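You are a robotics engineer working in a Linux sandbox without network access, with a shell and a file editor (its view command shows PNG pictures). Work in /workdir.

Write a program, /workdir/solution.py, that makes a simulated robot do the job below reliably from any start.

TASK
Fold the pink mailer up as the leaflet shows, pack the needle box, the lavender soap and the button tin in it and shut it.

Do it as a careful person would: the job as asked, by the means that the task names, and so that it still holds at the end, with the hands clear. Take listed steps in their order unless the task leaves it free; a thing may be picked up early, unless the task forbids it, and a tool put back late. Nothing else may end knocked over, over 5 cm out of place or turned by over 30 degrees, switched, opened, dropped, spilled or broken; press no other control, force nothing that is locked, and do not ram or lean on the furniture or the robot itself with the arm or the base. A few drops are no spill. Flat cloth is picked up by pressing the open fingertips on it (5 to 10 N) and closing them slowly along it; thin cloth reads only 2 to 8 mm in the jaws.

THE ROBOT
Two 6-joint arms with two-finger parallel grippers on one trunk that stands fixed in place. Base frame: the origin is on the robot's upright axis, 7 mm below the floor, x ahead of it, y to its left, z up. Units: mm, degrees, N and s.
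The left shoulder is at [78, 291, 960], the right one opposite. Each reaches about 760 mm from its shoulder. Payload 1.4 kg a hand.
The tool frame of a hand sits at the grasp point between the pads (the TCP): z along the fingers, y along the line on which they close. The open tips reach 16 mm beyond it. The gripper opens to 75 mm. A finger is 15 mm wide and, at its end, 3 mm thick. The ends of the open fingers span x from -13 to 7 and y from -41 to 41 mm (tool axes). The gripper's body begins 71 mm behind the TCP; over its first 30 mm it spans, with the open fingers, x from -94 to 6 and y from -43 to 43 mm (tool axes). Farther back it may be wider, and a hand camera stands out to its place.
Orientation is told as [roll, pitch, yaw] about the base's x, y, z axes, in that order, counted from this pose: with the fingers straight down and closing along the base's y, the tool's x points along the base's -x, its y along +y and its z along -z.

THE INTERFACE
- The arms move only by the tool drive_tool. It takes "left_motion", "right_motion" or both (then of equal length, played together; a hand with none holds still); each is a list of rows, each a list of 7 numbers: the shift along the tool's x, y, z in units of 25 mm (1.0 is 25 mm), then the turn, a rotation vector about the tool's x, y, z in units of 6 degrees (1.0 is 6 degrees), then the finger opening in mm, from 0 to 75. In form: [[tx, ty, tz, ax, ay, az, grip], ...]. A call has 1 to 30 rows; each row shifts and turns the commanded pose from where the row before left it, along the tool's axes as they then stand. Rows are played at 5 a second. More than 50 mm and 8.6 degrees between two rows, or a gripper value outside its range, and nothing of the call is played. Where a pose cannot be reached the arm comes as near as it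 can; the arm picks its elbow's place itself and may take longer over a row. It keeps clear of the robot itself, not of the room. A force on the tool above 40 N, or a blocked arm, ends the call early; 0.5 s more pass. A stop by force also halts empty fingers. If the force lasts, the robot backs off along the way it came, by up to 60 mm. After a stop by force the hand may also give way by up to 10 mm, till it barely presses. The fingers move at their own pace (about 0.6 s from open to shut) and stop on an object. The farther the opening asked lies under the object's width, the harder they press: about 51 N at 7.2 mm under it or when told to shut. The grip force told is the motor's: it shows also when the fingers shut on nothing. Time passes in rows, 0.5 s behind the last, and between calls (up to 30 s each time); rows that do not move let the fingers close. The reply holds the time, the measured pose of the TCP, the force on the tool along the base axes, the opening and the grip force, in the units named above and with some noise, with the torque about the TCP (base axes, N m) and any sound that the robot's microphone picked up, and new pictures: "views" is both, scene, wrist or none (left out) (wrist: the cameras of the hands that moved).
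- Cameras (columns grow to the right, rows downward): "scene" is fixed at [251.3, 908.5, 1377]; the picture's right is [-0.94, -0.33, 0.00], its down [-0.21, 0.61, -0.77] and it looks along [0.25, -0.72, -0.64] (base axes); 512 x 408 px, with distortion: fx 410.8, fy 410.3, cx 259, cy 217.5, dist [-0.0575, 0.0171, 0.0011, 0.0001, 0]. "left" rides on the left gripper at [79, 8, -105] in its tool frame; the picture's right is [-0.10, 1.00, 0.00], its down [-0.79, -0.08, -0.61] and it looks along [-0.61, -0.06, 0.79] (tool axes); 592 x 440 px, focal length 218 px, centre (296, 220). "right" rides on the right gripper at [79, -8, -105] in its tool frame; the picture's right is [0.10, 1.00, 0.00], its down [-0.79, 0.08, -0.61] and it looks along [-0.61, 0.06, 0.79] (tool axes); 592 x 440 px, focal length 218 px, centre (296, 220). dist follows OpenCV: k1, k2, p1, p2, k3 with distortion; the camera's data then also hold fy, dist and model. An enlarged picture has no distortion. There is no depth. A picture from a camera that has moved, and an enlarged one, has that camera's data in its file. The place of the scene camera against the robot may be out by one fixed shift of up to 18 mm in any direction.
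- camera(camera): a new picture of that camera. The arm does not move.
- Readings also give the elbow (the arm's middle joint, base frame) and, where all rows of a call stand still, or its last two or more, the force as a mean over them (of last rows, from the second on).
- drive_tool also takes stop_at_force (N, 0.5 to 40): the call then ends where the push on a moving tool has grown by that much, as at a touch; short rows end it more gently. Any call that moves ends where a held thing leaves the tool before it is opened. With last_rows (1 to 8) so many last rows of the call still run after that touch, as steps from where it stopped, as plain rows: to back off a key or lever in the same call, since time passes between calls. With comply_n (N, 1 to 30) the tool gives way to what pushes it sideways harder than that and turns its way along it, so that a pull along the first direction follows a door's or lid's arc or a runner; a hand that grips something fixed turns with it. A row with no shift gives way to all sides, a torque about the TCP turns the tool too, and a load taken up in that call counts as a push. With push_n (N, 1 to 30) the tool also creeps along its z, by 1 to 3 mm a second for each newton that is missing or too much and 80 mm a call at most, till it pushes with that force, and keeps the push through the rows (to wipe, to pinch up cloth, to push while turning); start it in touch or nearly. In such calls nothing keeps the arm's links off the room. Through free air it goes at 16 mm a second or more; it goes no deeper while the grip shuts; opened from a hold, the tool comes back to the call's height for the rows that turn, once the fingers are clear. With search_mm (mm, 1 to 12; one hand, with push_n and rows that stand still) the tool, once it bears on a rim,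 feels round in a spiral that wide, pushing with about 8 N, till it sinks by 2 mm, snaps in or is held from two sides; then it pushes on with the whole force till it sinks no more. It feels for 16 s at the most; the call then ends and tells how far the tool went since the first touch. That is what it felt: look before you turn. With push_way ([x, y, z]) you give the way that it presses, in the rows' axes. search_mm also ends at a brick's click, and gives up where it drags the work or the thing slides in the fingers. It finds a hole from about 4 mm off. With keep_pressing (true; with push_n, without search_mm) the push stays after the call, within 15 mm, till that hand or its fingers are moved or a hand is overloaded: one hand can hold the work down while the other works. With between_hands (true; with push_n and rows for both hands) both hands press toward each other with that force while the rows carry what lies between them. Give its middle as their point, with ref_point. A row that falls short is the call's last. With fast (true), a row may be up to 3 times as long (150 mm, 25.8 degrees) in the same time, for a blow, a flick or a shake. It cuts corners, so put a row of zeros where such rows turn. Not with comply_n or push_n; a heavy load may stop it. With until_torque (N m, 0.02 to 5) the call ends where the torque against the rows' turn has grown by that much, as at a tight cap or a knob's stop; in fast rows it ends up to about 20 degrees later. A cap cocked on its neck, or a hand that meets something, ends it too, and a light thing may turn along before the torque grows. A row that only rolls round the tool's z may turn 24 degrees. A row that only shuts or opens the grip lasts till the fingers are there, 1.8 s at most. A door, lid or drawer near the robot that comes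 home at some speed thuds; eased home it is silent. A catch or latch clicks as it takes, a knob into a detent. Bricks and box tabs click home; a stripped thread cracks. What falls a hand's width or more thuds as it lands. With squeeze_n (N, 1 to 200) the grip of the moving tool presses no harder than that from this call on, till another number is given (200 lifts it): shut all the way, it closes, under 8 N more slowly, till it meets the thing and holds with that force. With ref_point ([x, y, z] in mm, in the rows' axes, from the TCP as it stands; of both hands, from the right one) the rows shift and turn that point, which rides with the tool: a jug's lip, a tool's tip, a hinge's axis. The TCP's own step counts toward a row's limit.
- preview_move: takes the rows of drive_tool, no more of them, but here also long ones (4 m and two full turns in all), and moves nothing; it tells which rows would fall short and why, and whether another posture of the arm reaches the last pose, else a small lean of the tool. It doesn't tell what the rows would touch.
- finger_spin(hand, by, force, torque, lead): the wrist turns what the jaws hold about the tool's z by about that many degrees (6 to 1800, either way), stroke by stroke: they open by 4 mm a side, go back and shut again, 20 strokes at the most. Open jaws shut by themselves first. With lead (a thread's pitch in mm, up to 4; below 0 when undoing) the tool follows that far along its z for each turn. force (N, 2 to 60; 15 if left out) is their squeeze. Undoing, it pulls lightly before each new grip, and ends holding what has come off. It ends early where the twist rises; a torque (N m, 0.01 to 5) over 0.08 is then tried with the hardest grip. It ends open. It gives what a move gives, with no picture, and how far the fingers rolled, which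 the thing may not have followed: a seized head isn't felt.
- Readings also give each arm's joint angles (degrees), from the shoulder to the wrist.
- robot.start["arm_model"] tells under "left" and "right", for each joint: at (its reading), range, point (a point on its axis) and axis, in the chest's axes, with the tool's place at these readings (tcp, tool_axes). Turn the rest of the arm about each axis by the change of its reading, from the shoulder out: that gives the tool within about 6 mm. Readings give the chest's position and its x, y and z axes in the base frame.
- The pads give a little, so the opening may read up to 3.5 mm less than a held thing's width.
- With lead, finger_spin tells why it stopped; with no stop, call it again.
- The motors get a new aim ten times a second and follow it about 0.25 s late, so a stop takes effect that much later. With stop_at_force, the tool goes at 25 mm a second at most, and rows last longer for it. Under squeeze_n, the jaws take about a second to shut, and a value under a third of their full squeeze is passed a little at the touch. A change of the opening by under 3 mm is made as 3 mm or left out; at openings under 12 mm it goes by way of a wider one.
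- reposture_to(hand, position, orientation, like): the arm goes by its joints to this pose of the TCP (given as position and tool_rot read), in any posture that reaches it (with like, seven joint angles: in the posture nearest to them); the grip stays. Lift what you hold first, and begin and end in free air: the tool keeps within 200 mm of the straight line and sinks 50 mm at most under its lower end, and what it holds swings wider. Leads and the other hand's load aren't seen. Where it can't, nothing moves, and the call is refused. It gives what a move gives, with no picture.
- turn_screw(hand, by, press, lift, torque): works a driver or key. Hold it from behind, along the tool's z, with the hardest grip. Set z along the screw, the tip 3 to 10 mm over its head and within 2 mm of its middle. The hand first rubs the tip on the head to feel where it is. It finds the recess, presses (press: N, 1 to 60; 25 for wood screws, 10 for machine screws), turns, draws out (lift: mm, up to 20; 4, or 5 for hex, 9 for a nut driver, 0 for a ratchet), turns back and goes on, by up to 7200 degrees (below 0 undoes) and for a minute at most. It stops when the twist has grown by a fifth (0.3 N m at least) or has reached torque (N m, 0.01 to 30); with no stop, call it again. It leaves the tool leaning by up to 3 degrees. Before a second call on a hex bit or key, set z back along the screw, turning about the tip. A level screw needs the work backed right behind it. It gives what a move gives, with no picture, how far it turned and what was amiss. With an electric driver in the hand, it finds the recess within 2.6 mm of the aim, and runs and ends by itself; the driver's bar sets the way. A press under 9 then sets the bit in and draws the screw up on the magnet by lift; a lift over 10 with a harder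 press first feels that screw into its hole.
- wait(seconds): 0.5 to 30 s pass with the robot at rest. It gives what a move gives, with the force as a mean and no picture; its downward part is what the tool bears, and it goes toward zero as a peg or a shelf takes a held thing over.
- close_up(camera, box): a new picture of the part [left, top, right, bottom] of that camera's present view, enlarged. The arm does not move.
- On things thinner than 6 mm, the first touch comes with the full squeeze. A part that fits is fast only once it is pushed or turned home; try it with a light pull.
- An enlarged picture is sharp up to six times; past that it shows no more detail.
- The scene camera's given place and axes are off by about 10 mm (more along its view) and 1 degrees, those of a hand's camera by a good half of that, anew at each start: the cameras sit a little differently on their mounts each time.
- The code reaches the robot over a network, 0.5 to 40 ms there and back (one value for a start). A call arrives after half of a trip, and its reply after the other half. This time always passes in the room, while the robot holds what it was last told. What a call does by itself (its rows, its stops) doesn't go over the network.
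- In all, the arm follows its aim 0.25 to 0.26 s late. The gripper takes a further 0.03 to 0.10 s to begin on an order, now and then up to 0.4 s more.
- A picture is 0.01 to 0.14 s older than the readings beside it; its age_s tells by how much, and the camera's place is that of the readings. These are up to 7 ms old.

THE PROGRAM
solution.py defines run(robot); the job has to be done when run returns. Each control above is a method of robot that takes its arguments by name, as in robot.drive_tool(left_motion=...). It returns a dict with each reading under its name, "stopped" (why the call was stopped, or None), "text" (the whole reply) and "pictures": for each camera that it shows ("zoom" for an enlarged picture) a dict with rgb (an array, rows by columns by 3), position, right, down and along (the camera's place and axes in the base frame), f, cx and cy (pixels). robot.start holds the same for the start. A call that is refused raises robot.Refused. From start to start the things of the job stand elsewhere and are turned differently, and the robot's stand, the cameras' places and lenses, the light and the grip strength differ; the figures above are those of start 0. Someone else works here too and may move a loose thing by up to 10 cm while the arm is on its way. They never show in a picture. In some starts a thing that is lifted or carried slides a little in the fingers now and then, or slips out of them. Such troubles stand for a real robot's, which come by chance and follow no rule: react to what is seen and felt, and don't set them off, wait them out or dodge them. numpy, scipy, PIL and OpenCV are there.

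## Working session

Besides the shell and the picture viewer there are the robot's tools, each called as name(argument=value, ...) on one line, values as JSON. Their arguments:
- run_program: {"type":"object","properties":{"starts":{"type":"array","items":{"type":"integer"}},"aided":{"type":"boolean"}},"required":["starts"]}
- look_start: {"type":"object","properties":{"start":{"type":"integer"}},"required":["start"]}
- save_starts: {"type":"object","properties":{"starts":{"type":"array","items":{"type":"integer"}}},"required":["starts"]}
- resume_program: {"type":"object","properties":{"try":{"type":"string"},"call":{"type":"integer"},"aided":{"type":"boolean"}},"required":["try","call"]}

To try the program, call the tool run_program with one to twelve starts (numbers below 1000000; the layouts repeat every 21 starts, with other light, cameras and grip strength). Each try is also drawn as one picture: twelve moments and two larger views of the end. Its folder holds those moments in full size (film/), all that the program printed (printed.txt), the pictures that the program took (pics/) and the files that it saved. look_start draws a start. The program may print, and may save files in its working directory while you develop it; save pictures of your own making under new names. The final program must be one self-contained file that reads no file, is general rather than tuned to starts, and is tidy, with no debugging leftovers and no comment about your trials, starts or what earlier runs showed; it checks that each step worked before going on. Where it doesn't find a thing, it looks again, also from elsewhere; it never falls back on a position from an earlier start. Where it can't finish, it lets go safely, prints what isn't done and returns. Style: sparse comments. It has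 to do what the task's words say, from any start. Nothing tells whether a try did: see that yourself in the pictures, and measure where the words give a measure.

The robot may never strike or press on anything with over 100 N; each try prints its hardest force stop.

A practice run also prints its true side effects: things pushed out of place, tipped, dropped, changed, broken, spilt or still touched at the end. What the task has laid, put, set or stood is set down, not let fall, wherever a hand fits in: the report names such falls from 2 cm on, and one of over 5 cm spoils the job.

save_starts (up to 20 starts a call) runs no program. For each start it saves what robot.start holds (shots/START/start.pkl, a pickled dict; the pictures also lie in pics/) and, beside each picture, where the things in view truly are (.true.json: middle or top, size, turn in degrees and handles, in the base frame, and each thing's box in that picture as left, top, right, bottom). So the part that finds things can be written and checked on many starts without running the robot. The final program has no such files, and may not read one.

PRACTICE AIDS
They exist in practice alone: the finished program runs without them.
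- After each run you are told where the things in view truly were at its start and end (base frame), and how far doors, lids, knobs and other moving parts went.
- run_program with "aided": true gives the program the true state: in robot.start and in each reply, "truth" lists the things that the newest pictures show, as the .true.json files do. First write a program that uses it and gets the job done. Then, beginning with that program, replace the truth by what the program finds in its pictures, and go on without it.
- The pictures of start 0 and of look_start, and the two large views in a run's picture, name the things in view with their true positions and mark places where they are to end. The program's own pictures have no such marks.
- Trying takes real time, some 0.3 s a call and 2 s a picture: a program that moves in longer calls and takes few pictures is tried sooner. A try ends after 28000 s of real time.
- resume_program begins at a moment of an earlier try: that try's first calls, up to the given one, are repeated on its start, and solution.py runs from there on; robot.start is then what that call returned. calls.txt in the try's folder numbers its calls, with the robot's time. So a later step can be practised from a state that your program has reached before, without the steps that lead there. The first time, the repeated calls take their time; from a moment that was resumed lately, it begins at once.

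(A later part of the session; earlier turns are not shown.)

resume_program(try="104_start0", call=145, aided=true)

```text
start 0: the program ran to its end; ended at 419 s after 26 calls; force stops 0; side effects: none; picture: runs/105_start0/film.png
truly, at the start (base frame, mm): pink mailer middle [424.0, 273.0, 748.0], turned -23.0 degrees; needle box middle [448.0, -164.0, 763.0], turned -107.0 degrees; pink mailer inside top [425.0, 276.0, 750.0], turned -23.0 degrees; lavender soap middle [536.0, -198.0, 763.0], turned -116.0 degrees; button tin middle [359.0, -130.0, 763.0], turned -111.0 degrees; pink mailer left front ear middle [278.0, 235.0, 748.0], turned to -0.0 degrees (shut 90.0, open 0.0); pink mailer front wall middle [388.0, 187.0, 748.0], turned to 0.0 degrees (shut 90.0, open 0.0); pink mailer left outer wall middle [299.0, 325.0, 748.0], turned to -0.0 degrees (shut 90.0, open 0.0); pink mailer left wall top middle [263.0, 341.0, 748.0], turned to 0.0 degrees (shut 90.0, open 0.0); pink mailer left inner wall middle [227.0, 356.0, 748.0], turned to 0.0 degrees (shut 90.0, open 0.0); pink mailer right front ear middle [499.0, 142.0, 748.0], turned to -0.0 degrees (shut 90.0, open 0.0); pink mailer left back ear middle [349.0, 404.0, 748.0], turned to 0.0 degrees (shut 90.0, open 0.0); pink mailer back wall middle [460.0, 359.0, 748.0], turned to -0.0 degrees (shut 90.0, open 0.0); pink mailer right outer wall middle [548.0, 220.0, 748.0], turned to -0.0 degrees (shut 90.0, open 0.0); pink mailer right wall top middle [585.0, 205.0, 748.0], turned to 0.0 degrees (shut 90.0, open 0.0); narrow cream board middle [448.0, -164.0, 751.0], turned -111.0 degrees
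truly, at the end (base frame, mm): pink mailer middle [380.0, 121.0, 748.0], turned -32.0 degrees; needle box middle [448.0, -164.0, 763.0], turned -107.0 degrees; pink mailer inside top [382.0, 124.0, 750.0], turned -32.0 degrees; lavender soap middle [536.0, -198.0, 763.0], turned -116.0 degrees; button tin middle [359.0, -130.0, 763.0], turned -111.0 degrees; pink mailer front wall middle [348.0, 69.0, 784.0], turned to 83.6 degrees (shut 90.0, open 0.0); pink mailer right front ear middle [447.0, 2.0, 783.0], turned to -12.2 degrees (shut 90.0, open 0.0); pink mailer left back ear middle [327.0, 262.0, 748.0], turned to 0.0 degrees (shut 90.0, open 0.0); pink mailer left lid wing middle [380.0, 337.0, 755.0], turned to 0.0 degrees (shut 90.0, open 0.0); pink mailer right outer wall middle [495.0, 49.0, 748.0], turned to 0.0 degrees (shut 90.0, open 0.0); pink mailer left front ear middle [244.0, 128.0, 783.0], turned to -12.2 degrees (shut 90.0, open 0.0); pink mailer left outer wall middle [266.0, 192.0, 748.0], turned to 0.2 degrees (shut 90.0, open 0.0); pink mailer back wall middle [429.0, 200.0, 748.0], turned to -0.0 degrees (shut 90.0, open 0.0); pink mailer lid middle [477.0, 277.0, 755.0], turned to 7.2 degrees (shut 90.0, open 0.0); pink mailer right wall top middle [529.0, 28.0, 748.0], turned to -0.0 degrees (shut 90.0, open 0.0); pink mailer left wall top middle [232.0, 213.0, 748.0], turned to -0.2 degrees (shut 90.0, open 0.0)
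truly, parts that move: pink mailer left front ear turns from 90 (shut) to 0 (open) degrees: -0 at the start, -30.2 to -0 on the way, -12.2 at the end; pink mailer front wall turns from 90 (shut) to 0 (open) degrees: 0 at the start, 0 to 148 on the way, 83.6 at the end; pink mailer left outer wall turns from 90 (shut) to 0 (open) degrees: -0 at the start, -0 to 0.2 on the way, 0.2 at the end; pink mailer left wall top turns from 90 (shut) to 0 (open) degrees: 0 at the start, -0.3 to 0 on the way, -0.2 at the end; pink mailer left inner wall turns from 90 (shut) to 0 (open) degrees: 0 at the start, 0 to 0 on the way, 0 at the end; pink mailer right front ear turns from 90 (shut) to 0 (open) degrees: -0 at the start, -30.2 to -0 on the way, -12.2 at the end; pink mailer left back ear turns from 90 (shut) to 0 (open) degrees: 0 at the start, 0 to 0 on the way, 0 at the end; pink mailer back wall turns from 90 (shut) to 0 (open) degrees: -0 at the start, -0.5 to 12.5 on the way, -0 at the end
== 171 
DONE
```

```bash
cd /workdir && cat runs/105_start0/log.txt && ls runs/105_start0/pics | tail -30
```

```text
plan 3 left       [  0.  -18.    1.4] z [ 0.1  0.1 -1. ] x [-0.9 -0.5 -0.2] [52. 65. 54. 54. -6. 53.] -1
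      [-101.   233.3   -0.4] z [ 0.5 -0.4 -0.8] x [-0.1 -0.9  0.4] [ 33.  53.  95.  41. -39. -22.] -1
      [-92.9 210.6  -0.4] z [ 0.5 -0.4 -0.8] x [-0.1 -0.9  0.4] [ 30.  50. 102.  35. -40. -25.] -1
      [-90.4 195.7  45.6] z [ 0.5 -0.4 -0.8] x [-0.1 -0.9  0.4] [ 29.  40. 106.  39. -40. -27.] -1
      [-89.8 175.2  83.2] z [ 0.5 -0.4 -0.8] x [-0.1 -0.9  0.4] [ 27.  32. 110.  42. -40. -29.] -1
      [-88.7 137.2 115.3] z [ 0.5 -0.4 -0.8] x [-0.1 -0.9  0.4] [ 23.  22. 117.  42. -40. -34.] -1
      [-88.5  96.7 134.2] z [ 0.5 -0.4 -0.8] x [-0.1 -0.9  0.4] [ 19.  12. 125.  40. -40. -40.] -1
      [-88.5  54.9 139.9] z [ 0.5 -0.4 -0.8] x [-0.1 -0.9  0.4] [ 13.   4. 133.  35. -39. -48.] -1
150 .hold r -1,-20,1 e -1,-2,-0 F 0,2,21  [380, 121, 748] y-32 front=84 fe-=-12 fe+=-12
152 g1.00 l -93,224,6 e 0,13,6 F -1,6,-1  
154 g0.44 l -88,193,52 e 2,-3,6 F 1,4,-2  [380, 120, 748] y-32 lid=7
156 g0.30 l -87,174,87 e 2,-1,4 F 1,4,-1  
158 g0.30 l -88,136,118 e 1,-1,2 F 1,4,-1  [380, 121, 748] y-32 
160 g0.30 l -88,95,137 e 1,-1,3 F 1,3,0  
162 g0.30 l -91,53,139 e -3,-2,-0 F 1,3,-1  
164 g0.30 l -90,55,140 e -2,-0,-0 F 1,4,-1  
== 171 
DONE
180_zoom.json
180_zoom.png
186_right.json
186_right.png
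188_scene.json
188_scene.png
190_scene.json
190_scene.png
192_scene.json
192_scene.png
194_scene.json
194_scene.png
196_scene.json
196_scene.png
198_scene.json
198_scene.png
200_scene.json
200_scene.png
205_left.json
205_left.png
206_right.json
206_right.png
207_zoom.json
207_zoom.png
```

```bash
cd /workdir && cat mont.py | head -20; python3 - <<'E'
import cv2,numpy as np
ims=[cv2.imread(f'runs/105_start0/pics/{n}_scene.png') for n in (188,190)]
ims=[cv2.resize(i[120:330,60:330],None,fx=2.6,fy=2.6,interpolation=cv2.INTER_CUBIC) for i in ims]
cv2.imwrite('v/a.png',np.hstack(ims))
E
cat src/20_arm.py
```

```text
import sys
from PIL import Image
def mont(files,out,cols=3,scale=1.0):
    ims=[Image.open(f).convert('RGB') for f in files]
    w=max(i.width for i in ims);h=max(i.height for i in ims)
    rows=(len(ims)+cols-1)//cols
    W=Image.new('RGB',(w*cols,h*rows))
    for k,i in enumerate(ims): W.paste(i,(w*(k%cols),h*(k//cols)))
    if scale!=1: W=W.resize((int(W.width*scale),int(W.height*scale)),Image.LANCZOS)
    W.save(out)
if __name__=='__main__':
    mont(sys.argv[4:],sys.argv[1],int(sys.argv[2]),float(sys.argv[3]))
# ---------------------------------------------------------------- arms

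STIFFNESS = vec(80, 80, 80, 10, 10, 10)
TYPICAL_LAG, GEAR_LOSS = vec(0.37, 0.65, 0.6, 0.52, 0.7, 0.6), 0.16
TIP_MARKS = np.array([[3.0, -38.7, 14.5], [3.0, 38.7, 14.5]])


class Arm:
    """One arm. Its poses are true poses of the fingertips: joint offsets and friction are made up for."""

    def __init__(self, side, reply):
        self.side = side
        self.offsets = np.zeros(6)
        self.mount = np.zeros(6)
        self.lag, self.sag = TYPICAL_LAG.copy(), np.zeros(6)
        self.read(reply)
        self.grip, self.spot, self.load, self.unsure = 75, 0 * Z, 0, False
        self.restart()

    def read(self, reply):
        axes = Rotation.from_euler('xyz', reply[self.side + '_tool_rot'], degrees=True).as_matrix() @ DOWN
        self.reading = np.array(reply[self.side + '_position'], float) + axes @ TIP, axes
        self.q = solve(self.side, *self.reading)[0]
        self.felt = np.array(reply[self.side + '_contact_force'], float)
        self.width = float(reply[self.side + '_width'])

    def restart(self):
        self.command = self.reading
        self.aim = self.pose
        self.push, self.way, self.trim = np.zeros(3), np.zeros(6), np.zeros(6)

    @property
    def pose(self):
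        return chain(self.side, self.q + self.offsets)[:2]

    @property
    def tip(self):
        return self.pose[0]

    def pressing(self, way):
        """How hard the fingertips press one way, from how far they stand off their aim."""
        levers = torques(self.side, self.q, way)
        return self.push @ way + (self.aim[0] - self.tip) @ way / max(1000 * levers @ (levers / STIFFNESS), 4)

    def joints_for(self, tip, axes):
        q, slack = solve(self.side, tip, axes)
        q = q - self.offsets
        return q, np.minimum(slack + 2, np.minimum(q - JOINT_LOW, JOINT_HIGH - q).min(-1))

    def slack(self, tip, axes):
        return self.joints_for(tip, axes)[1]

    def plan(self, path):
        """One state for each row along waypoints that may name at, axes, push, spot, grip, evenly, step and rows."""
        (tip, axes), push, grip, way, trim = self.aim, self.push, self.grip, self.way, self.trim
        last, spot, states = self.joints_for(tip, axes)[0], self.spot, []
        for point in path:
            shift, swing = point.get('at', tip) - tip, turn_of(axes.T @ point.get('axes', axes))
            more, opening, spot = point.get('push', push) - push, point.get('grip', grip), point.get('spot', spot)
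            count = int(np.ceil(max(point.get('rows', 1), np.linalg.norm(shift) / point.get('step', 25),
                                    np.linalg.norm(swing) / 7.5)))
            for grip in np.linspace(grip if 'evenly' in point else opening, opening, count + 1)[1:]:
                tip, axes, push = tip + shift / count, axes @ turn(swing / count), push + more / count
                q, slack = self.joints_for(tip, axes)
                way = np.clip(way + (q - last) / 0.12, -1, 1)
                trim, last = trim * np.exp(-abs(q - last) / 2), q
                loads = torques(self.side, q, push, spot), own_weight(self.side, q)
                press, weight = np.degrees(loads / STIFFNESS)
                target = q + (self.lag + GEAR_LOSS * abs(press + weight)) * way + self.sag + trim + press
                if slack < 0:
                    raise Trouble(f'the {self.side} hand does not reach {tip.round()}')
                target = np.clip(target, np.maximum(JOINT_LOW + 0.7, [-180, -180, 20, -180, -180, -180]),
                                 JOINT_HIGH - 0.7)
                states.append(dict(command=chain(self.side, target)[:2], aim=(tip, axes),
                                   push=push, grip=grip, spot=spot, way=way, trim=trim))
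        return states

    def nudge(self):
        """Lean on the joints that stuck short of the aim."""
        error = self.joints_for(*self.aim)[0] - self.q
        off = abs(error) > vec(0.08, 0.08, 0.1, 0.15, 0.2, 0.5)
        leaning = np.sign(error) * self.way > 0.9
        self.trim = np.where(off, np.where(leaning, np.clip(self.trim + 0.7 * error, -1, 1), 0), self.trim)
        self.way = np.where(off, np.sign(error), self.way)


def row_toward(start, end):
    """The longest allowed row from one commanded pose toward another, and the pose that it ends in."""
    tcp, axes = start[0] - start[1] @ TIP, start[1]
    shift, swing = end[0] - end[1] @ TIP - tcp, turn_of(axes.T @ end[1])
    count = int(max(np.linalg.norm(shift) / 49, np.linalg.norm(swing) / 8.4)) + 1
    row = [*(axes.T @ shift / count / 25).tolist(), *(swing / count / 6).tolist()]
    axes = axes @ turn(swing / count)
    return row, end if count == 1 else (tcp + shift / count + axes @ TIP, axes)


class Rig:
    """The robot: both arms and the cameras."""

    def __init__(self, robot):
        self.robot = robot
        self.robot = robot if isinstance(robot, Spy) else Spy(robot)  # DEBUG
        self.left, self.right = self.arms = Arm('left', robot.start), Arm('right', robot.start)
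        self.scene_mount = np.zeros(6)
        self.reply, self.clicks = robot.start, 0

    def other(self, arm):
        return self.right if arm is self.left else self.left

    def take(self, reply):
        self.reply = reply
        self.clicks += str(reply.get('heard')).count('click')
        for arm in self.arms:
            arm.read(reply)

    def move(self, arm, *path, **options):
        self.move_together({arm: path}, **options)

    def move_together(self, paths, **options):
        plans = {arm: arm.plan(path) for arm, path in paths.items()}
        due, length = 0, max(len(plan) for plan in plans.values())
        while due < length:
            motion, numbers = {arm.side + '_motion': [] for arm in plans}, []
            while due < length and len(numbers) < 30:
                states = [plan[min(due, len(plan) - 1)] for plan in plans.values()]
                for arm, state in zip(plans, states):
                    row, command = row_toward(arm.command, state['command'])
                    motion[arm.side + '_motion'].append(row + [float(state['grip'])])
                    vars(arm).update(state, command=command)
                numbers.append(due)
                due += all(arm.command is state['command'] for arm, state in zip(plans, states))
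            self.take(self.robot.drive_tool(**motion, **options))
            stop = self.reply['stopped']
            hitch = stop or ''.join(self.reply[key] for key in self.reply if 'out of reach' in key)
            card_slid = 'left the tool' in hitch and not any(arm.load for arm in plans)
            for arm in (self.arms if stop else plans if hitch else ()):
                arm.command, arm.unsure = arm.reading, True
                if not card_slid:
                    arm.restart()
            if card_slid:
                due = numbers[min(int(re.search(r'row (\d+)|$', hitch)[1] or 30), len(numbers)) - 1]
                plans = {arm: plans.get(arm) or arm.plan([{}]) for arm in self.arms}
            elif hitch:
                raise Trouble(hitch)

    def confirm(self, arm):
        """A stop changes the robot's commanded pose: set it to a known one again."""
        if arm.unsure:
            tip, axes = arm.command
            angles = Rotation.from_matrix(axes @ DOWN).as_euler('xyz', degrees=True)
            with contextlib.suppress(self.robot.Refused):
                self.take(self.robot.reposture_to(hand=arm.side, position=(tip - axes @ TIP).tolist(),
                                                  orientation=angles.tolist()))
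                arm.unsure = False

    def settle(self, arm, within=1.2, tries=3):
        for _ in range(tries):
            if np.linalg.norm(arm.tip - arm.aim[0]) < within:
                return
            arm.nudge()
            self.move(arm, {})

    def view(self, arm=None, box=None):
        """A new picture from a hand's camera, or else from the scene camera."""
        name = arm.side if arm else 'scene'
        if box is None:
            picture = self.robot.camera(camera=name)['pictures'][name]
        else:
            picture = self.robot.close_up(camera=name, box=[int(edge) for edge in box])['pictures']['zoom']
        return View(picture, self, arm)
```

View /workdir/v/a.png

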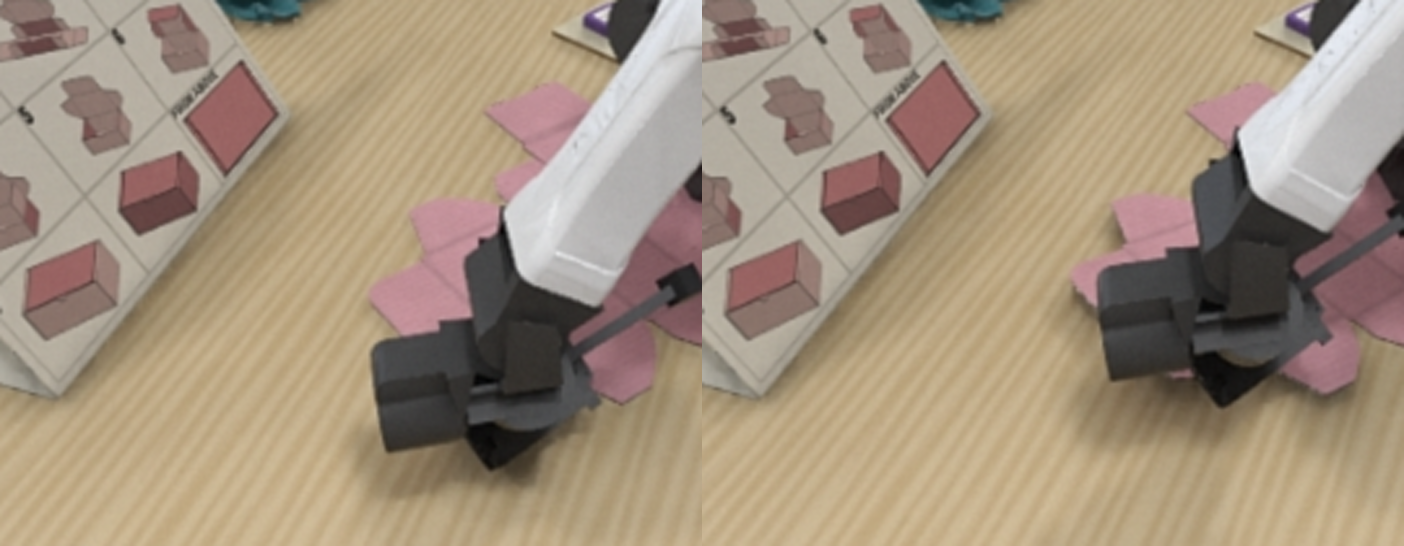

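```bash
cd /workdir; cat exp/feas.py exp/sim.py; sed -n 135,221p src/30_model.py
```

```text
exec(open('/workdir/exp/sim.py').read())
class Done(Exception): pass
def bare_table(z):
    t=Table.__new__(Table);t.height=z-1.4;t.things=[];t.low=t.tall=np.full((250,400),500.);t.offset=150;t.inward=X;return t
def job_at(pose,folds={},z=742):
    return Job(Rig(Spy(Fake())),Mailer([pose[0],pose[1],z,pose[2],0]+[0]*len(CREASES)).folded(folds),bare_table(z))
def recipe_of(H,step,*a):
    def p(r,*_): raise Done(r)
    H.prepare=p
    try: getattr(H,step)(*a)
    except Done as d: del H.prepare;return d.args[0]
_G={}
def _one(p):
    H=_G['H'];pl=H.plan(*_G['r'](H.mailer.moved(*p)));return '.' if not pl.path else ('0123456789' if pl.arm.side=='left' else 'abcdefghij')[int(pl.cost//10)]
def fmap(step,folds,*a,xs=(340,380,420),ys=(0,80,160,240,320),ws=range(-15,-151,-15),r=None):
    H=_G['H']=job_at((400,0,-90),folds);_G['r']=r or recipe_of(H,step,*a);print(step,a,'yaw',list(ws),'x',xs)
    with multiprocessing.get_context('fork').Pool(2) as P:
        for y in ys: print(f'{y:4}','|'.join(''.join(P.map(_one,[(x,y,w) for w in ws],1)) for x in xs),flush=True)
WALLS={'front':80,'back':74,'lid':-37}
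TRAY={'front':89,'back':89,'lid':-38,**{(k,s):90 for s in(-1,1) for k in('front ear','back ear','outer','top','inner')}}
def worst(H,arm,p):
    b=balls(arm.side,p['q'],p.get('grip',0));out=[]
    for n in NAMES:
        g=p['shape'].distance(b,[k for k in NAMES if k!=n]);l=BALL_ROOM+BALL_RADIUS-g
        if n in p.get('touch',()): l=np.where(BULKY,l-8,-9)
        if l.max()>1: i=l.argmax();out.append(f'{short(n)}:{l.max():.0f}@{HAND[i,:3] if i<len(HAND) else i}')
    l=BALL_ROOM+BALL_RADIUS-(b[:,2]-H.table.height+2)
    return out+[f'table:{l.max():.0f}']*int(l.max()>1)+[f'plate:{j:.0f}' for j in [jostling(bodies(arm,p['q'],20,p.get('push',0*Z)),[])] if j>1]
def explain(H,pts,arm):
    c,path=H.planner.stroke(arm,pts,limit=200);print(arm.side,round(min(c,999)))
    g=0
    for p in path or []: g=p.setdefault('grip',g);m=p['shape'];print('  ',m.local(p['at']).round(),'z',p['axes'][:,2]@m.axes,'x',p['axes'][:,0]@m.axes,p['q'].round(),*worst(H,arm,p))
# kinematic walk through the job from a saved state (no physics)
exec(open('/workdir/exp/tv.py').read().split("if __name__")[0])
DRY=True
class Fake:
    class Refused(Exception): pass
    def __init__(s):
        s.start=pickle.load(open('/workdir/shots/19/start.pkl','rb'));s.r=dict(s.start);s.t=0;s.P={}
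    def drive_tool(s,**k):
        for h in s.P:
            for row in k.get(h+'_motion',[]):
                p,R=s.P[h];s.P[h]=[p+R@np.array(row[:3])*25,R@turn(np.array(row[3:6])*6)];s.r[h+'_width']=row[6]
            s.r[h+'_position']=s.P[h][0];s.r[h+'_tool_rot']=Rotation.from_matrix(s.P[h][1]@DOWN).as_euler('xyz',degrees=True)
        s.t+=.5+.2*len(k.get('left_motion') or k.get('right_motion'));s.r['t']=s.t
        return dict(s.r)
Rig.view=lambda *a,**k:None
real_locate,real_outline=locate,outlines_of
locate=outlines_of=lambda *a:True
Job.carry=lambda H,arm,thing,p:(setattr(arm,'load',50),H.approach(arm,dict(p,grip=0)),setattr(arm,'load',0))
follow=lambda v,s,w:(s[0],1)
_fitted=fitted
fitted=lambda v,m,s:m if v[0] is None else _fitted(v,m,s)
Hands.see=lambda *a:1
def adopt(rig):
    for a in rig.arms: rig.robot.robot.P[a.side]=[a.command[0]-a.command[1]@TIP,a.command[1]]
def fake_job(path):
    H=resume(Fake(),path);adopt(H.rig);return H
STEPS=[('start_lid',),('start_front',),('fold_front',),('raise_back',),('fold_back',),*[('fold_ear',w,s) for s in(1,-1) for w in('front','back')],('start_side',1),('start_side',-1),
  *[(n,s) for s in(1,-1) for n in('raise_side','roll_side')],('pack',0),('pack',1),('pack',2),('fold_tuck',),*[(n,s) for s in(1,-1) for n in('start_wing','fold_wing')],('raise_lid',),('tuck_in',),('press_lid',)]
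def why(H,strokes,holds=()):
    for i,pts in enumerate(strokes):
        for arm in H.rig.arms: print('  ',i,arm.side,[round(min(H.planner.stroke(arm,pts[:k+1])[0],99)) for k in range(len(pts))],[round(min(H.planner.stroke(arm,[p])[0],99)) for p in pts])
    for arm in H.rig.arms: print('   holds',arm.side,[round(min(H.planner.stroke(arm,[p])[0],99)) for p in holds])
_prep=Hands.prepare
def _prepare(H,recipe,*a):
    H.recipe=recipe;return _prep(H,recipe,*a)
Hands.prepare=_prepare
def options(H,pts,arm,every=1):
    for p in pts:
        ax=p['options'][::every];at=p['at'](ax) if callable(p['at']) else np.tile(p['at'],(len(ax),1));q,sl=arm.joints_for(at,ax);g=p.get('grip',0)
        lack=H.planner.crowding(arm,q,g,[p['shape']],[],p.get('touch',()));w=p['wish'](ax)
        print(''.join(' ' if c>25 else 'x' if s<3.5 else '#' if l>9 else str(int(max(l,0))) for s,l,c in zip(sl,lack,w)))
Arm.tip=property(lambda a:a.aim[0])

    def latched(self):
        """The angles of the creases that the rolled sides hold fast."""
        return {crease: 89 if crease in ('front', 'back') else 90
                for side in (-1, 1) if self.rolled(side) for crease in ('front', 'back', *side_panels(side))}

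    def tipped(self, angle):
        """The mailer with its front wall flat on the table and all the rest raised about that crease."""
        copy = self.folded({'front': angle})
        copy.state[4] = angle
        return copy

    def at(self, u, v, w):
        return self.centre + self.axes @ vec(u, v, w)

    def way(self, u, v, w=0):
        return self.axes @ vec(u, v, w)

    def local(self, point):
        return (point - self.centre) @ self.axes

    def contains(self, point):
        return (abs(self.local(point)) < [HALF_LENGTH, HALF_DEPTH, HEIGHT]).all()

    def placements(self):
        return placements(*self.state)

    def on(self, panel, u, v, w=0):
        """Where a point of the flat blank is now, and its panel's axes."""
        turns, shifts = self.placements()
        i = NAMES.index(panel)
        return shifts[i] + turns[i] @ vec(u, v, w), turns[i]

    def cast(self, eye, rays):
        """How far along each ray the card is first met (inf where it is missed)."""
        turns, shifts = self.placements()
        start, way = (eye - shifts)[:, None] @ turns, rays @ turns
        far = -start[..., 2] / (way[..., 2] + 1e-12)
        u, v = (np.clip((start[..., i] + way[..., i] * far) * 2 + 700.5, 0, 1399).astype(int) for i in (0, 1))
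        return np.where((far > 0) & (CHART[v, u] == np.arange(len(NAMES))[:, None]), far, np.inf).min(0)

    def distance(self, points, skip=()):
        """How far points are from the card."""
        least = np.full(points.shape[:-1], 86, np.float32)
        for name, gaps, axes, shift in zip(NAMES, CHART_GAPS, *self.placements()):
            if name not in skip:
                height = abs(points @ axes[:, 2] - shift @ axes[:, 2])
                near = height < least
                u, v = np.clip((points[near] - shift) @ axes[:, :2] + 350.5, 0, 699).astype(int).T
                least[near] = np.minimum(least[near], np.hypot(gaps[v, u], height[near]))
        return least - CARD / 2


class Thing:
    """One of the things to pack: its size, its place in the mailer, its colour and where it was last seen."""

    def __init__(self, name, size, slot, colour):
        self.name, self.size, self.slot, self.colour = name, vec(*size), slot, colour
        self.round = size[0] == size[1]
        self.middle, self.yaw, self.packed = None, 0.0, False
        rim = [heading(angle) for angle in range(0, 360, 15)] if self.round else [X + Y, X - Y, Y - X, -X - Y]
        self.corners = np.vstack([rim + Z, rim - Z]) * self.size / 2

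    @property
    def axes(self):
        return turn(Z * self.yaw)

    def distance(self, points):
        spots = (points - self.middle) @ self.axes
        if self.round:
            spots = np.linalg.norm(spots[..., :2], axis=-1, keepdims=True) * X + spots * Z
        return box_distance(spots, 0, self.size / 2)


def things_to_pack():
    def green(pink, warm, bright):
        return (pink < -0.32) & (warm > -0.15) & (bright > 3.1)

    def purple(pink, warm, bright):
        return (pink > 0.3) & (pink - 1.5 * warm > 0.32) & (bright > 3.5)

    def blue(pink, warm, bright):
        return (warm < -0.16) & (pink > -0.25) & (pink < 0.15 - 0.4 * warm) & (bright - warm > 3.7)

    return [Thing('needle box', (85, 45, 16), (-55.5, 5), green), Thing('lavender soap', (75, 50, 17), (53, 5), purple),
            Thing('button tin', (51, 51, 17), (-2.5, 0), blue)]
```

```bash
cd /workdir && cat src/45_plan.py
```

```text
# ---------------------------------------------------------------- keeping clear

def hand_balls():
    """Balls that fill the shut hand: place from the fingertips, radius, finger (-1, 0, 1) and room wanted."""
    balls = []
    for finger in (-1, 1):
        for back, radius, across in ((3, 1.5, [0]), (6, 1.7, [-1]), (9, 2, [-2]), (13, 2.4, [-11, -4, 3]),
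                                     (18, 2.8, [-18, -7, 3]), (25, 3.5, [-26, -12, 2]), (34, 5, [-34, -17, 1]),
                                     (45, 7, [-42, -22, -1]), (58, 10, [-58, -32, -4]), (73, 12, [-79, -42, -5])):
            balls += [(x, finger * radius, -back, radius, finger, min(back * 0.2 - 0.5, 10)) for x in across]
    balls += [(x, y, -92, 14, 0, 10) for x in (-80, -55, -30, -5) for y in (-29, 0, 29)]
    balls += [(-42, 0, -back, 32, 0, 12) for back in (125, 155)]
    balls += [(x, 0, -128, 10, 0, 10) for x in (10, 30, 50)] + [(84, 0, -131, 23, 0, 10)]
    return np.array(balls, float)


def all_attitudes():
    leans = [turn(heading(around) * tilt) for tilt in range(0, 101, 10)
             for around in np.linspace(0, 360, max(4 * round(6.4 * sin(tilt) + 0.45), 1), endpoint=False)]
    return (np.array(leans)[:, None] @ DOWN @ spin(Z, np.arange(0, 360, 15))).reshape(-1, 3, 3)


def pinching(normal, play=(0,)):
    """Attitudes that close along a way, give or take some degrees of tilt."""
    first = np.roll(attitude(normal, Z + 0.001 * X), -1, 1)
    both = np.array([first, first @ spin(Z, 180)])
    return (both[:, None, None] @ spin(Y, np.arange(0, 360, 5))[:, None] @ spin(X, vec(*play))).reshape(-1, 3, 3)


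HAND, PALM_EDGE = hand_balls(), vec(8, 0, -87)
BALL_RADIUS = np.r_[HAND[:, 3], 34, 40, 54, 52, 50, 48, 47, 47, 42, 42, 42, 50]
BALL_ROOM = np.r_[HAND[:, 5], [14] * 12]
BALL_GROUPS = [24, 48, 62, 66, 68, 74]  # finger, finger, palm, camera, wrist, forearm, upper arm
BULKY, COARSE = BALL_RADIUS > 6, (BALL_RADIUS > 11) | (BALL_RADIUS < 1.6)
ATTITUDES = all_attitudes()
PLATE = vec(60, 0, 873), vec(125, 425, 22)


def balls(side, q, grip):
    tip, axes, joints = chain(side, q)
    hand = tip[..., None, :] + (HAND[:, :3] + np.outer(HAND[:, 4], Y) * grip / 2) @ np.swapaxes(axes, -1, -2)
    (shoulder, _), (elbow, across), (cuff, _), (wrist, motor) = joints[1:5]
    crook = elbow + 0.06 * (cuff - elbow) + 0.22 * np.cross(cuff - elbow, across)
    links = [wrist, wrist + 64 * motor, *np.linspace(crook, cuff, 6), *np.linspace(shoulder, elbow, 5)[1:]]
    return np.concatenate([hand, np.stack(links, -2)], -2)


def leaning(arm, q, push):
    """The posture to command for a push."""
    return q - arm.offsets + np.degrees(torques(arm.side, q, push) / STIFFNESS) * (1 + GEAR_LOSS)


def bodies(arm, q, grip, push=0 * Z):
    """An arm's balls as they truly lie and as they are commanded: the robot keeps these, too, clear of itself."""
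    return balls(arm.side, np.array([q, leaning(arm, q, push)]), grip)


def sweep(arm, path):
    """The arm's bodies along a path, with and without its pushes."""
    stances, commands = [], []
    for point in (point for point in path if 'alone' not in point):
        for push in 0 * Z, point.get('push', 0 * Z):
            command = leaning(arm, point['q'], push)
            if not commands or span(np.array(commands), command).min() > 4:
                commands.append(command)
                stances.append(bodies(arm, point['q'], point.get('grip', 20), push))
    return stances


def standing(arm):
    return sweep(arm, [dict(q=solve(arm.side, *arm.aim)[0], grip=arm.grip, push=arm.push)])


def jostling(own, others):
    """By how many mm an arm's bodies are too near to the robot's plate or to the other arm's."""
    own, radius, lacks = own[..., COARSE, :], BALL_RADIUS[COARSE], []
    for kind, room in enumerate((11, 19)):
        gaps = box_distance(own[kind], *PLATE) - 2 * kind
        for other in others:
            apart = distance.cdist(other[kind, COARSE], own[kind].reshape(-1, 3)) - radius[:, None]
            gaps = np.minimum(gaps, apart.min(0).reshape(gaps.shape))
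        lacks.append((room + radius - gaps).max(-1))
    return np.maximum(*lacks) * 1.5


def entry(hold, axes):
    """The pose from which a hand begins a hold that ends in some attitude."""
    axes = turn(hold.get('askew', 0 * Z)) @ axes
    return hold['first'] - 1.5 * hold.get('grip', 0) * axes[..., 2], axes


class Planner:
    """Finds postures and paths that keep the hands clear of the mailer, the table's things and each other."""

    def __init__(self, rig, table):
        self.rig, self.table = rig, table
        self.chance, self.caution = np.random.default_rng(0), 0

    def crowding(self, arm, q, grip, shapes, others, touch=(), least=0, push=0 * Z):
        """By how many mm each posture lacks the room it wants."""
        points, _ = own = bodies(arm, q, grip, push)
        gaps = np.minimum(points[..., 2] - self.table.height + 2, self.table.room(points))
        for shape in shapes:
            gaps = np.minimum(gaps, shape.distance(points, touch))
            if touch:
                gaps[..., BULKY] = np.minimum(gaps[..., BULKY], shape.distance(points[..., BULKY, :]) + 8)
        gaps[..., 0] -= arm.load
        return np.maximum((np.maximum(BALL_ROOM, least) + BALL_RADIUS - gaps).max(-1), jostling(own, others) + self.caution)

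    def hindrance(self, arm, q, grip, point, others):
        """The cost of some postures at a stroke's point, from the room they lack and from how far they yield."""
        shapes = [] if 'hug' in point else [point['shape'], *point.get('later', ())]
        push = point.get('push', 0 * Z)
        lack = self.crowding(arm, q, grip, shapes, others, point.get('touch', ()), point.get('room', 0), push)
        command = leaning(arm, q, push)
        over = np.maximum(np.maximum(JOINT_LOW - command, command - JOINT_HIGH) + 2, 0).sum(1)
        return (span(command + arm.offsets, q) / 8) ** 2 + over ** 2 + np.maximum(lack, 0) ** 2 / 2

    def stroke(self, arm, points, others=(), limit=90):
        """Choose the hand's attitude at each point of a stroke; returns its cost and its waypoints.

        A point names at (a place, or a function of the attitudes) and the mailer's shape by then. It may
        name the attitudes allowed (options), a cost of them (wish) and the panels that the fingers may touch.
        """
        layers, grip = [], 0
        for point in points:
            grip = point.get('grip', grip)
            axes = point.get('options', point['shape'].axes @ ATTITUDES)
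            cost = point.get('wish', lambda _: 0)(axes) + np.zeros(len(axes))
            axes, cost = axes[cost < 25], cost[cost < 25]
            at = point['at'](axes) if callable(point['at']) else np.tile(point['at'], (len(axes), 1))
            q, slack = arm.joints_for(at, axes)
            q += arm.offsets
            if 'first' in point:
                slack = np.minimum(slack, arm.slack(*entry(point, axes)))
            cost += point.get('toll', 0) + 3 / np.maximum(slack - 2, 0.1) + (q[:, 4] / 75) ** 8 + ('wary' in point) * beyond(-slack, -9, 2.5)
            borne = (at[:, 2] > self.table.height + 5) | (self.table.inland(at) > 15)
            at, axes, q, cost = (values[borne & (slack > 3.5)] for values in (at, axes, q, cost))
            before = np.zeros(len(q), int)
            if layers:
                _, last_axes, last_q, last_cost, _ = layers[-1]
                last_axes = point.get('turned', np.eye(3)) @ last_axes
                change = 12 * point.get('steady', 1) * (3 - axes.reshape(-1, 9) @ last_axes.reshape(-1, 9).T)
                change += last_cost + 99 * (abs(q[:, 5:] - last_q[:, 5]) > point.get('roll', 70))
                before, cost = change.argmin(1), cost + change.min(1)
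            order, enough = np.argsort(cost), limit
            for first in range(0, len(order), 100):
                batch = order[first:first + 100]
                if cost[batch[0]] < enough:
                    cost[batch] += self.hindrance(arm, q[batch], grip, point, () if 'alone' in point else others)
                    enough = min(enough, cost[batch].min() + (0.01 if point is points[-1] else 20))
            if not (cost < enough).any():
                return np.inf, None
            layers.append([values[cost < enough] for values in (at, axes, q, cost, before)])
        path, index = [], layers[-1][3].argmin()
        for point, (at, axes, q, _, before) in zip(points[::-1], layers[::-1]):
            path.insert(0, dict(point, at=at[index], axes=axes[index], q=q[index]))
            index = before[index]
        return layers[-1][3].min(), path

    def route(self, arm, goal, mailer, grip=None):
        """Waypoints through free air from the arm's aim to a posture."""
        ends, others = np.array([solve(arm.side, *arm.aim)[0], goal]), standing(self.rig.other(arm))
        grip = arm.grip if grip is None else grip
        tight = self.crowding(arm, ends, grip, [mailer], others, least=10)

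        def free(a, b):
            q = np.linspace(a, b, int(span(a, b).max() / 1.6) + 2)
            allowed = np.maximum((tight + 1 - span(q[..., None, :], ends) / 2).max(-1), -3) + leeway
            return (self.crowding(arm, q, grip, [mailer], others, least=10) <= allowed).all(0)

        for leeway in 0, 7:
            stops, trail = [ends[0]], self.connect(arm.side, ends, free)
            if trail:
                break
        else:
            raise Trouble('a hand finds no free way')
        while trail:
            reached = max(i for i, stop in enumerate(trail) if i == 0 or free(stops[-1], stop))
            stops, trail = stops + [trail[reached]], trail[reached + 1:]
        postures = np.vstack([np.linspace(a, b, int(span(a, b) / 6.5) + 2)[1:] for a, b in zip(stops, stops[1:])])
        tips, tools, _ = chain(arm.side, postures)
        steps = np.clip(tips[:, 2] - self.table.height, 6, 22 if arm.load else 45)
        return ([dict(grip=grip, rows=4)] * int(abs(grip - arm.grip) > 10)
                + [dict(at=at, axes=axes, step=step, push=0 * Z, grip=grip) for at, axes, step in zip(tips, tools, steps)])

    def connect(self, side, ends, free):
        """Grow a tree of free moves from each end till they meet; returns the postures after the first."""
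        trees = [[[end]] for end in ends]
        for growth in range(45):
            tips = [np.array([branch[-1] for branch in tree]) for tree in trees]
            gaps = span(tips[0][:, None], tips[1])
            lengths = gaps + span(tips[0], ends[0])[:, None] + span(tips[1], ends[1])
            order = np.argsort(lengths if growth < 2 else gaps * self.chance.uniform(0.4, 1, gaps.shape), axis=None)
            for first in range(0, min(len(order), 60 if growth < 2 else 6), 6):
                near, far = np.unravel_index(order[first:first + 6], gaps.shape)
                for i in np.nonzero(free(tips[0][near], tips[1][far]))[0]:
                    return trees[0][near[i]][1:] + trees[1][far[i]][::-1]
            for tree, nodes in zip(trees, tips):
                parents, grown = self.sprouts(nodes, ends) if growth else sidesteps(side, nodes[0])
                tree += [tree[parents[i]] + [grown[i]] for i in np.nonzero(free(nodes[parents], grown))[0][:10]]
        return None

    def sprouts(self, nodes, ends):
        lures = ends.mean(0) + [0, -15, 0, 0, 0, 0] + self.chance.normal(0, [25, 20, 25, 35, 35, 45], (25, 6))
        lures = np.clip(lures, np.maximum(JOINT_LOW + 6, [-180, -180, 35, -180, -180, -180]), JOINT_HIGH - 6)
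        parents = span(lures[:, None], nodes).argmin(1)
        share = self.chance.uniform(4, 22, 25) / span(lures, nodes[parents])
        return parents, nodes[parents] + (lures - nodes[parents]) * np.minimum(share, 1)[:, None]


def sidesteps(side, q):
    """A posture, and those with the hand drawn back, raised or shifted from it without being turned."""
    tip, axes, _ = chain(side, q)
    shifts = [0 * Z, -50 * axes[:, 2], -100 * axes[:, 2], 45 * Z, 100 * Z,
              *[90 * heading(angle) + 20 * Z for angle in range(90, 271, 45)]]
    postures, slack = solve(side, tip + np.array(shifts), np.tile(axes, (len(shifts), 1, 1)))
    postures = postures[slack >= min(slack[0], 5)]
    return np.zeros(len(postures), int), postures


def span(a, b):
    """The length of a move between two postures, in weighted degrees."""
    return np.linalg.norm((a - b) * [1.3, 1.2, 1.1, 0.9, 0.9, 0.9], axis=-1)
```

```bash
cd /workdir && python3 - <<'E'
exec(open('exp/ed.py').read())
sub('src/30_model.py',"shifts = [vec(x, y, z) + HALF_DEPTH * (turns[0][:, 1] - heading(yaw + 90))]","shifts = [vec(x, y, z) + np.sign(roll) * HALF_DEPTH * (turns[0][:, 1] - heading(yaw + 90))]")
sub('src/30_model.py',"roll about the front crease, the creases","roll about the lower edge of the floor, the creases")
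sub('src/30_model.py','''        """The mailer with its front wall flat on the table and all the rest raised about that crease."""
        copy = self.folded({'front': angle})''','''        """The mailer with its front wall (below 0: its back wall) flat on the table and the floor raised."""
        copy = self.folded({'back' if angle < 0 else 'front': abs(angle)})''')
E
cat > exp/t1.py <<'E'
exec(open('/workdir/exp/feas.py').read())
F={'front':85,'lid':15,('front ear',1):-20,('front ear',-1):-20}
def B(end,front):
    def recipe(m):
        shapes=[m.tipped(-a).folded({'front':f}) for a,f in zip(np.linspace(1,end,7),np.linspace(m['front'],front,7))]
        ears=[('front ear',s) for s in(-1,1)]
        return ([leading(shapes,('front',(u,-103),(0,-1)),30,ease=40,touch=ears)[:-2] for u in (-50,50)],
            [dict(p,wish=lambda t:(angle_to(t[...,2],m.way(0,-.5,-.87))/22)**2) for p in pins(m,[(u,95) for u in(0,60,-60)],26)])
    return recipe
def G(end,lid,tuck):
    def recipe(m):
        folds=np.linspace((m['back'],m['lid'],48-m['back']-m['lid']),(end,lid,tuck),6)
        shapes=[m.folded(dict(back=b,lid=l,tuck=t,front=70)) for b,l,t in folds]
        return [leading(shapes,('tuck',(u,288),(0,1)),36,ease=40,first=m)[:-2] for u in(-40,40)],pins(shapes[0],[(u,-18) for u in(0,50,-50)],26)
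    return recipe
if __name__=='__main__':
    for name,r in dict(B100_30=B(100,30),B100_55=B(100,55),G80=G(80,22,-15),G90=G(90,20,-20)).items():
        fmap(name,F,r=r,xs=(350,410),ys=(0,100,200),ws=range(15,-196,-15))
E
./build.sh exp/full.py; OMP_NUM_THREADS=1 python3 exp/t1.py
```

```text
B100_30 () yaw [15, 0, -15, -30, -45, -60, -75, -90, -105, -120, -135, -150, -165, -180, -195] x (350, 410)
   0 ...............|...............
 100 ........f......|...............
 200 ........c......|.............5.
B100_55 () yaw [15, 0, -15, -30, -45, -60, -75, -90, -105, -120, -135, -150, -165, -180, -195] x (350, 410)
   0 ...............|...............
 100 ...............|...............
 200 ...............|...............
G80 () yaw [15, 0, -15, -30, -45, -60, -75, -90, -105, -120, -135, -150, -165, -180, -195] x (350, 410)
   0 .23334...edddc.|.1333.....dddb.
 100 ..343....eddc..|.5.45....fddbb.
 200 .........ddbb..|.........fdbbb.
G90 () yaw [15, 0, -15, -30, -45, -60, -75, -90, -105, -120, -135, -150, -165, -180, -195] x (350, 410)
   0 ...33.....ed...|.4..3.....d..f.
 100 .........eddc..|.........fd.f..
 200 .........edcd..|.........fdce..
```

```bash
cd /workdir && cat > exp/t2.py <<'E'
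__name__='x';exec(open('/workdir/exp/t1.py').read())
H=job_at((390,80,-30),F)
s,h=G(85,20,-18)(H.mailer);why(H,s,h);explain(H,s[0],H.rig.left)
s,h=B(100,30)(H.mailer);why(H,s,h);explain(H,s[1],H.rig.right)
E
OMP_NUM_THREADS=1 python3 exp/t2.py; grep -n "JOINT_LOW\|JOINT_HIGH\|^PARKED" src/10_base.py
```

```text
   0 left [1, 2, 3, 3, 4, 5, 10, 11] [1, 1, 1, 1, 1, 0, 1, 1]
   0 right [99, 99, 99, 99, 99, 99, 99, 99] [99, 99, 99, 99, 99, 99, 99, 99]
   1 left [1, 2, 4, 5, 7, 13, 26, 42] [1, 1, 1, 1, 1, 2, 7, 7]
   1 right [99, 99, 99, 99, 99, 99, 99, 99] [99, 99, 99, 99, 99, 99, 99, 99]
   holds left [2, 3, 2]
   holds right [3, 3, 3]
left 11
   [-72. 308.  48.] z [ 0.7 -0.5 -0.5] x [-0.7 -0.5 -0.5] [ 30.  56.  78.  52. -58.  45.]
   [-40. 283.  41.] z [ 0.7 -0.5 -0.5] x [-0.7 -0.5 -0.5] [ 25.  54.  84.  40. -58.  35.]
   [-40. 268.  64.] z [ 0.7 -0.5 -0.5] x [-0.7 -0.5 -0.5] [ 24.  48.  89.  39. -58.  33.]
   [-40. 246. 121.] z [ 0.7 -0.4 -0.6] x [-0.7 -0.4 -0.6] [ 20.  32.  99.  35. -53.  29.]
   [-40. 208. 170.] z [ 0.7 -0.3 -0.6] x [-0.7 -0.3 -0.6] [ 15.  17. 108.  31. -46.  23.]
   [-40. 157. 205.] z [ 0.7 -0.2 -0.7] x [-0.7 -0.2 -0.7] [  5.   2. 116.  28. -36.  16.]
   [-40.  99. 225.] z [ 0.7 -0.1 -0.7] x [-0.7 -0.1 -0.7] [ -8.  -9. 122.  26. -23.   9.]
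   [-40.  37. 227.] z [ 0.7 -0.  -0.7] x [-0.7 -0.  -0.7] [-26. -14. 126.  23.  -5.   1.]
   0 left [0, 0, 0, 0, 0, 1, 1, 1, 1] [0, 0, 0, 0, 0, 0, 0, 0, 0]
   0 right [0, 0, 0, 0, 99, 99, 99, 99, 99] [0, 0, 0, 0, 99, 99, 99, 99, 99]
   1 left [0, 0, 0, 1, 1, 1, 1, 1, 2] [0, 0, 0, 0, 0, 0, 0, 0, 0]
   1 right [0, 0, 0, 1, 19, 99, 99, 99, 99] [0, 0, 0, 0, 6, 99, 99, 99, 99]
   holds left [3, 3, 2]
   holds right [11, 13, 10]
right 999
92:JOINT_LOW = vec(-148, -88, 2, -88, -88, -118)
93:JOINT_HIGH = vec(148, 118, 175, 88, 88, 118)
128:    return q, np.minimum(np.minimum(q - JOINT_LOW, JOINT_HIGH - q).min(-1), slack)
```

```bash
cd /workdir && cat > exp/t2.py <<'E'
__name__='x';exec(open('/workdir/exp/t1.py').read())
def G(end,lid,tuck,steady,u=62,v=284):
    def recipe(m):
        folds=np.linspace((m['back'],m['lid'],48-m['back']-m['lid']),(end,lid,tuck),6)
        shapes=[m.folded(dict(back=b,lid=l,tuck=t,front=70)) for b,l,t in folds]
        return [leading(shapes,('tuck',(s*u,v),(s*.5,1)),36,ease=45,steady=steady,first=m)[:-2] for s in(-1,1)],pins(shapes[0],[(u,-18) for u in(0,60,-60)],24)
    return recipe
for name,r in dict(a=G(88,22,-18,900),b=G(88,22,-18,6),c=G(100,20,-25,6)).items():
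    fmap(name,F,r=r,xs=(350,410),ys=(0,100,200),ws=range(15,-196,-15))
E
OMP_NUM_THREADS=1 python3 exp/t2.py
```

```text
a () yaw [15, 0, -15, -30, -45, -60, -75, -90, -105, -120, -135, -150, -165, -180, -195] x (350, 410)Traceback (most recent call last):
  File "/workdir/exp/t2.py", line 9, in <module>
    fmap(name,F,r=r,xs=(350,410),ys=(0,100,200),ws=range(15,-196,-15))
    ~~~~^^^^^^^^^^^^^^^^^^^^^^^^^^^^^^^^^^^^^^^^^^^^^^^^^^^^^^^^^^^^^^
  File "<string>", line 19, in fmap
  File "<string>", line 19, in <genexpr>
    return self._map_async(func, iterable, mapstar, chunksize).get()
           ~~~~~~~~~~~~~~~~~~~~~~~~~~~~~~~~~~~~~~~~~~~~~~~~~~~~~~~^^
    raise self._value
    put(task)
    ~~~^^^^^^
    self._send_bytes(_ForkingPickler.dumps(obj))
                     ~~~~~~~~~~~~~~~~~~~~~^^^^^
    cls(buf, protocol).dump(obj)
    ~~~~~~~~~~~~~~~~~~~~~~~^^^^^
_pickle.PicklingError: Can't pickle <function _one at 0x7f5e6905fec0>: import of module 'x' failed
```

```bash
cd /workdir && sed -i "1s/.*/exec(open('\/workdir\/exp\/t1.py').read().split('if __name__')[0])/" exp/t2.py && OMP_NUM_THREADS=1 python3 exp/t2.py
```

```text
a () yaw [15, 0, -15, -30, -45, -60, -75, -90, -105, -120, -135, -150, -165, -180, -195] x (350, 410)
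   0 ..4113...dbbe..|..431.....bde..
 100 ...32....bbbd..|....5....dbcd..
 200 .........bbb...|.........dbcd..
b () yaw [15, 0, -15, -30, -45, -60, -75, -90, -105, -120, -135, -150, -165, -180, -195] x (350, 410)
   0 .52113...dbbcf.|..431.....bde..
 100 ...32....bbbce.|....5....bbcdd.
 200 .........bbbc..|.........dbcb..
c () yaw [15, 0, -15, -30, -45, -60, -75, -90, -105, -120, -135, -150, -165, -180, -195] x (350, 410)
   0 ...............|...............
 100 ...............|...............
 200 ...............|...............
```

```bash
cd /workdir && cat > exp/t2.py <<'E'
exec(open('/workdir/exp/t1.py').read().split('if __name__')[0])
def G(end,tuck,steady):
    def recipe(m):
        folds=[*np.linspace((m['lid'],48-m['back']-m['lid']),(end,tuck),6),(end,tuck),(62,0)]
        shapes=[m.folded(dict(lid=l,tuck=t)) for l,t in folds]
        return [leading(shapes,('tuck',(s*55,286),(s*.3,1)),36,ease=45,steady=steady,first=m) for s in(-1,1)],pins(m,[(u,0) for u in(0,50,-50)],24)
    return recipe
for name,r in dict(a=G(110,-15,100),b=G(120,-15,100)).items():
    fmap(name,F,r=r,xs=(350,410),ys=(0,100,200),ws=range(15,-196,-15))
fmap('fold_back',{**F,'lid':55},xs=(350,380,410),ys=(0,100,200),ws=range(-30,-151,-10))
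fmap('fold_back',{**F,'lid':22,'back':29},xs=(350,380,410),ys=(0,100,200),ws=range(-30,-151,-10))
E
OMP_NUM_THREADS=1 python3 exp/t2.py
```

```text
a () yaw [15, 0, -15, -30, -45, -60, -75, -90, -105, -120, -135, -150, -165, -180, -195] x (350, 410)
   0 .45001...baafe.|.3001.....baad.
 100 ..201....baab..|.5001....daaac.
 200 4414.....baaa..|4312.....caaac.
b () yaw [15, 0, -15, -30, -45, -60, -75, -90, -105, -120, -135, -150, -165, -180, -195] x (350, 410)
   0 ..5302...cadf..|..001.....baa..
 100 ..221....bacb..|.5112....daaa..
 200 .325.....bab...|..12.....daa...
fold_back () yaw [-30, -40, -50, -60, -70, -80, -90, -100, -110, -120, -130, -140, -150] x (350, 380, 410)
   0 ....12.cb....|...11...bb...|..112...cbb..
 100 ...23..bb....|...1...cbb...|..12...ebbb..
 200 ......dbb....|.......cbb...|..2....dbbb..
fold_back () yaw [-30, -40, -50, -60, -70, -80, -90, -100, -110, -120, -130, -140, -150] x (350, 380, 410)
   0 ....1...b....|...12...cb...|..113...dbb..
 100 ......fcb....|...2...dbb...|..13...ecbb..
 200 ......ecb....|.......dbb...|.......dbbb..
```

```bash
cd /workdir && cat exp/ed.py && python3 - <<'E'
exec(open('exp/ed.py').read())
between('src/70_job.py','    def raise_back(self):','    def fold_back(self):','''    def stand_lid(self):
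        """Take the lid by its tuck flap and bend it up, so that it stays high enough to be taken by a wing."""
        def recipe(mailer):
            back, lid = mailer['back'], mailer['lid']
            folds = [*np.linspace((lid, max(48 - back - lid, 0)), (112 - back, -15), 6), (112 - back, -15), (64 - back, 0)]
            shapes = [mailer.folded({'lid': lid, 'tuck': tuck}) for lid, tuck in folds]
            return ([leading(shapes, ('tuck', (s * 55, 284), (s * 0.3, 1)), steady=100, ease=45, first=mailer) for s in (-1, 1)],
                    pins(mailer, FLOOR_SPOTS, 24))

        arm, path = self.prepare(recipe, crosswise(self.mailer), 20)
        self.guide(arm, path[1:], squeeze_n=30)
        self.look({'lid': 54 - self.mailer['back'] / 2, 'tuck': 0})

''')
sub('src/70_job.py',"yield self.raise_back if mailer['back'] < 25 else self.fold_back,","yield self.stand_lid if mailer['back'] + mailer['lid'] < 40 else self.fold_back,")
sub('exp/sim.py',"raise_back","stand_lid")
E
grep -n "def fold_back" -B3 -A3 src/70_job.py; ./mk.sh '104_start0/145' 'verbose();H.stand_lid();Hands.quiet=1;H.fold_back()'
```

```text
def sub(path,a,b):
    s=open(path).read();assert s.count(a)==1,(path,a,s.count(a));open(path,'w').write(s.replace(a,b))
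def between(path,a,b,new):
    s=open(path).read();i=s.index(a);j=s.index(b,i) if b else len(s);open(path,'w').write(s[:i]+new+s[j:])
84-        self.guide(arm, path[1:], squeeze_n=30)
85-        self.look({'lid': 54 - self.mailer['back'] / 2, 'tuck': 0})
86-
87:    def fold_back(self):
88-        """Take the lid by a wing and press the back wall right down with it, which also bends the lid aside."""
89-        def recipe(mailer):
90-            backs = [*np.linspace(mailer['back'], 151, 7), 151, 125, 95]
```

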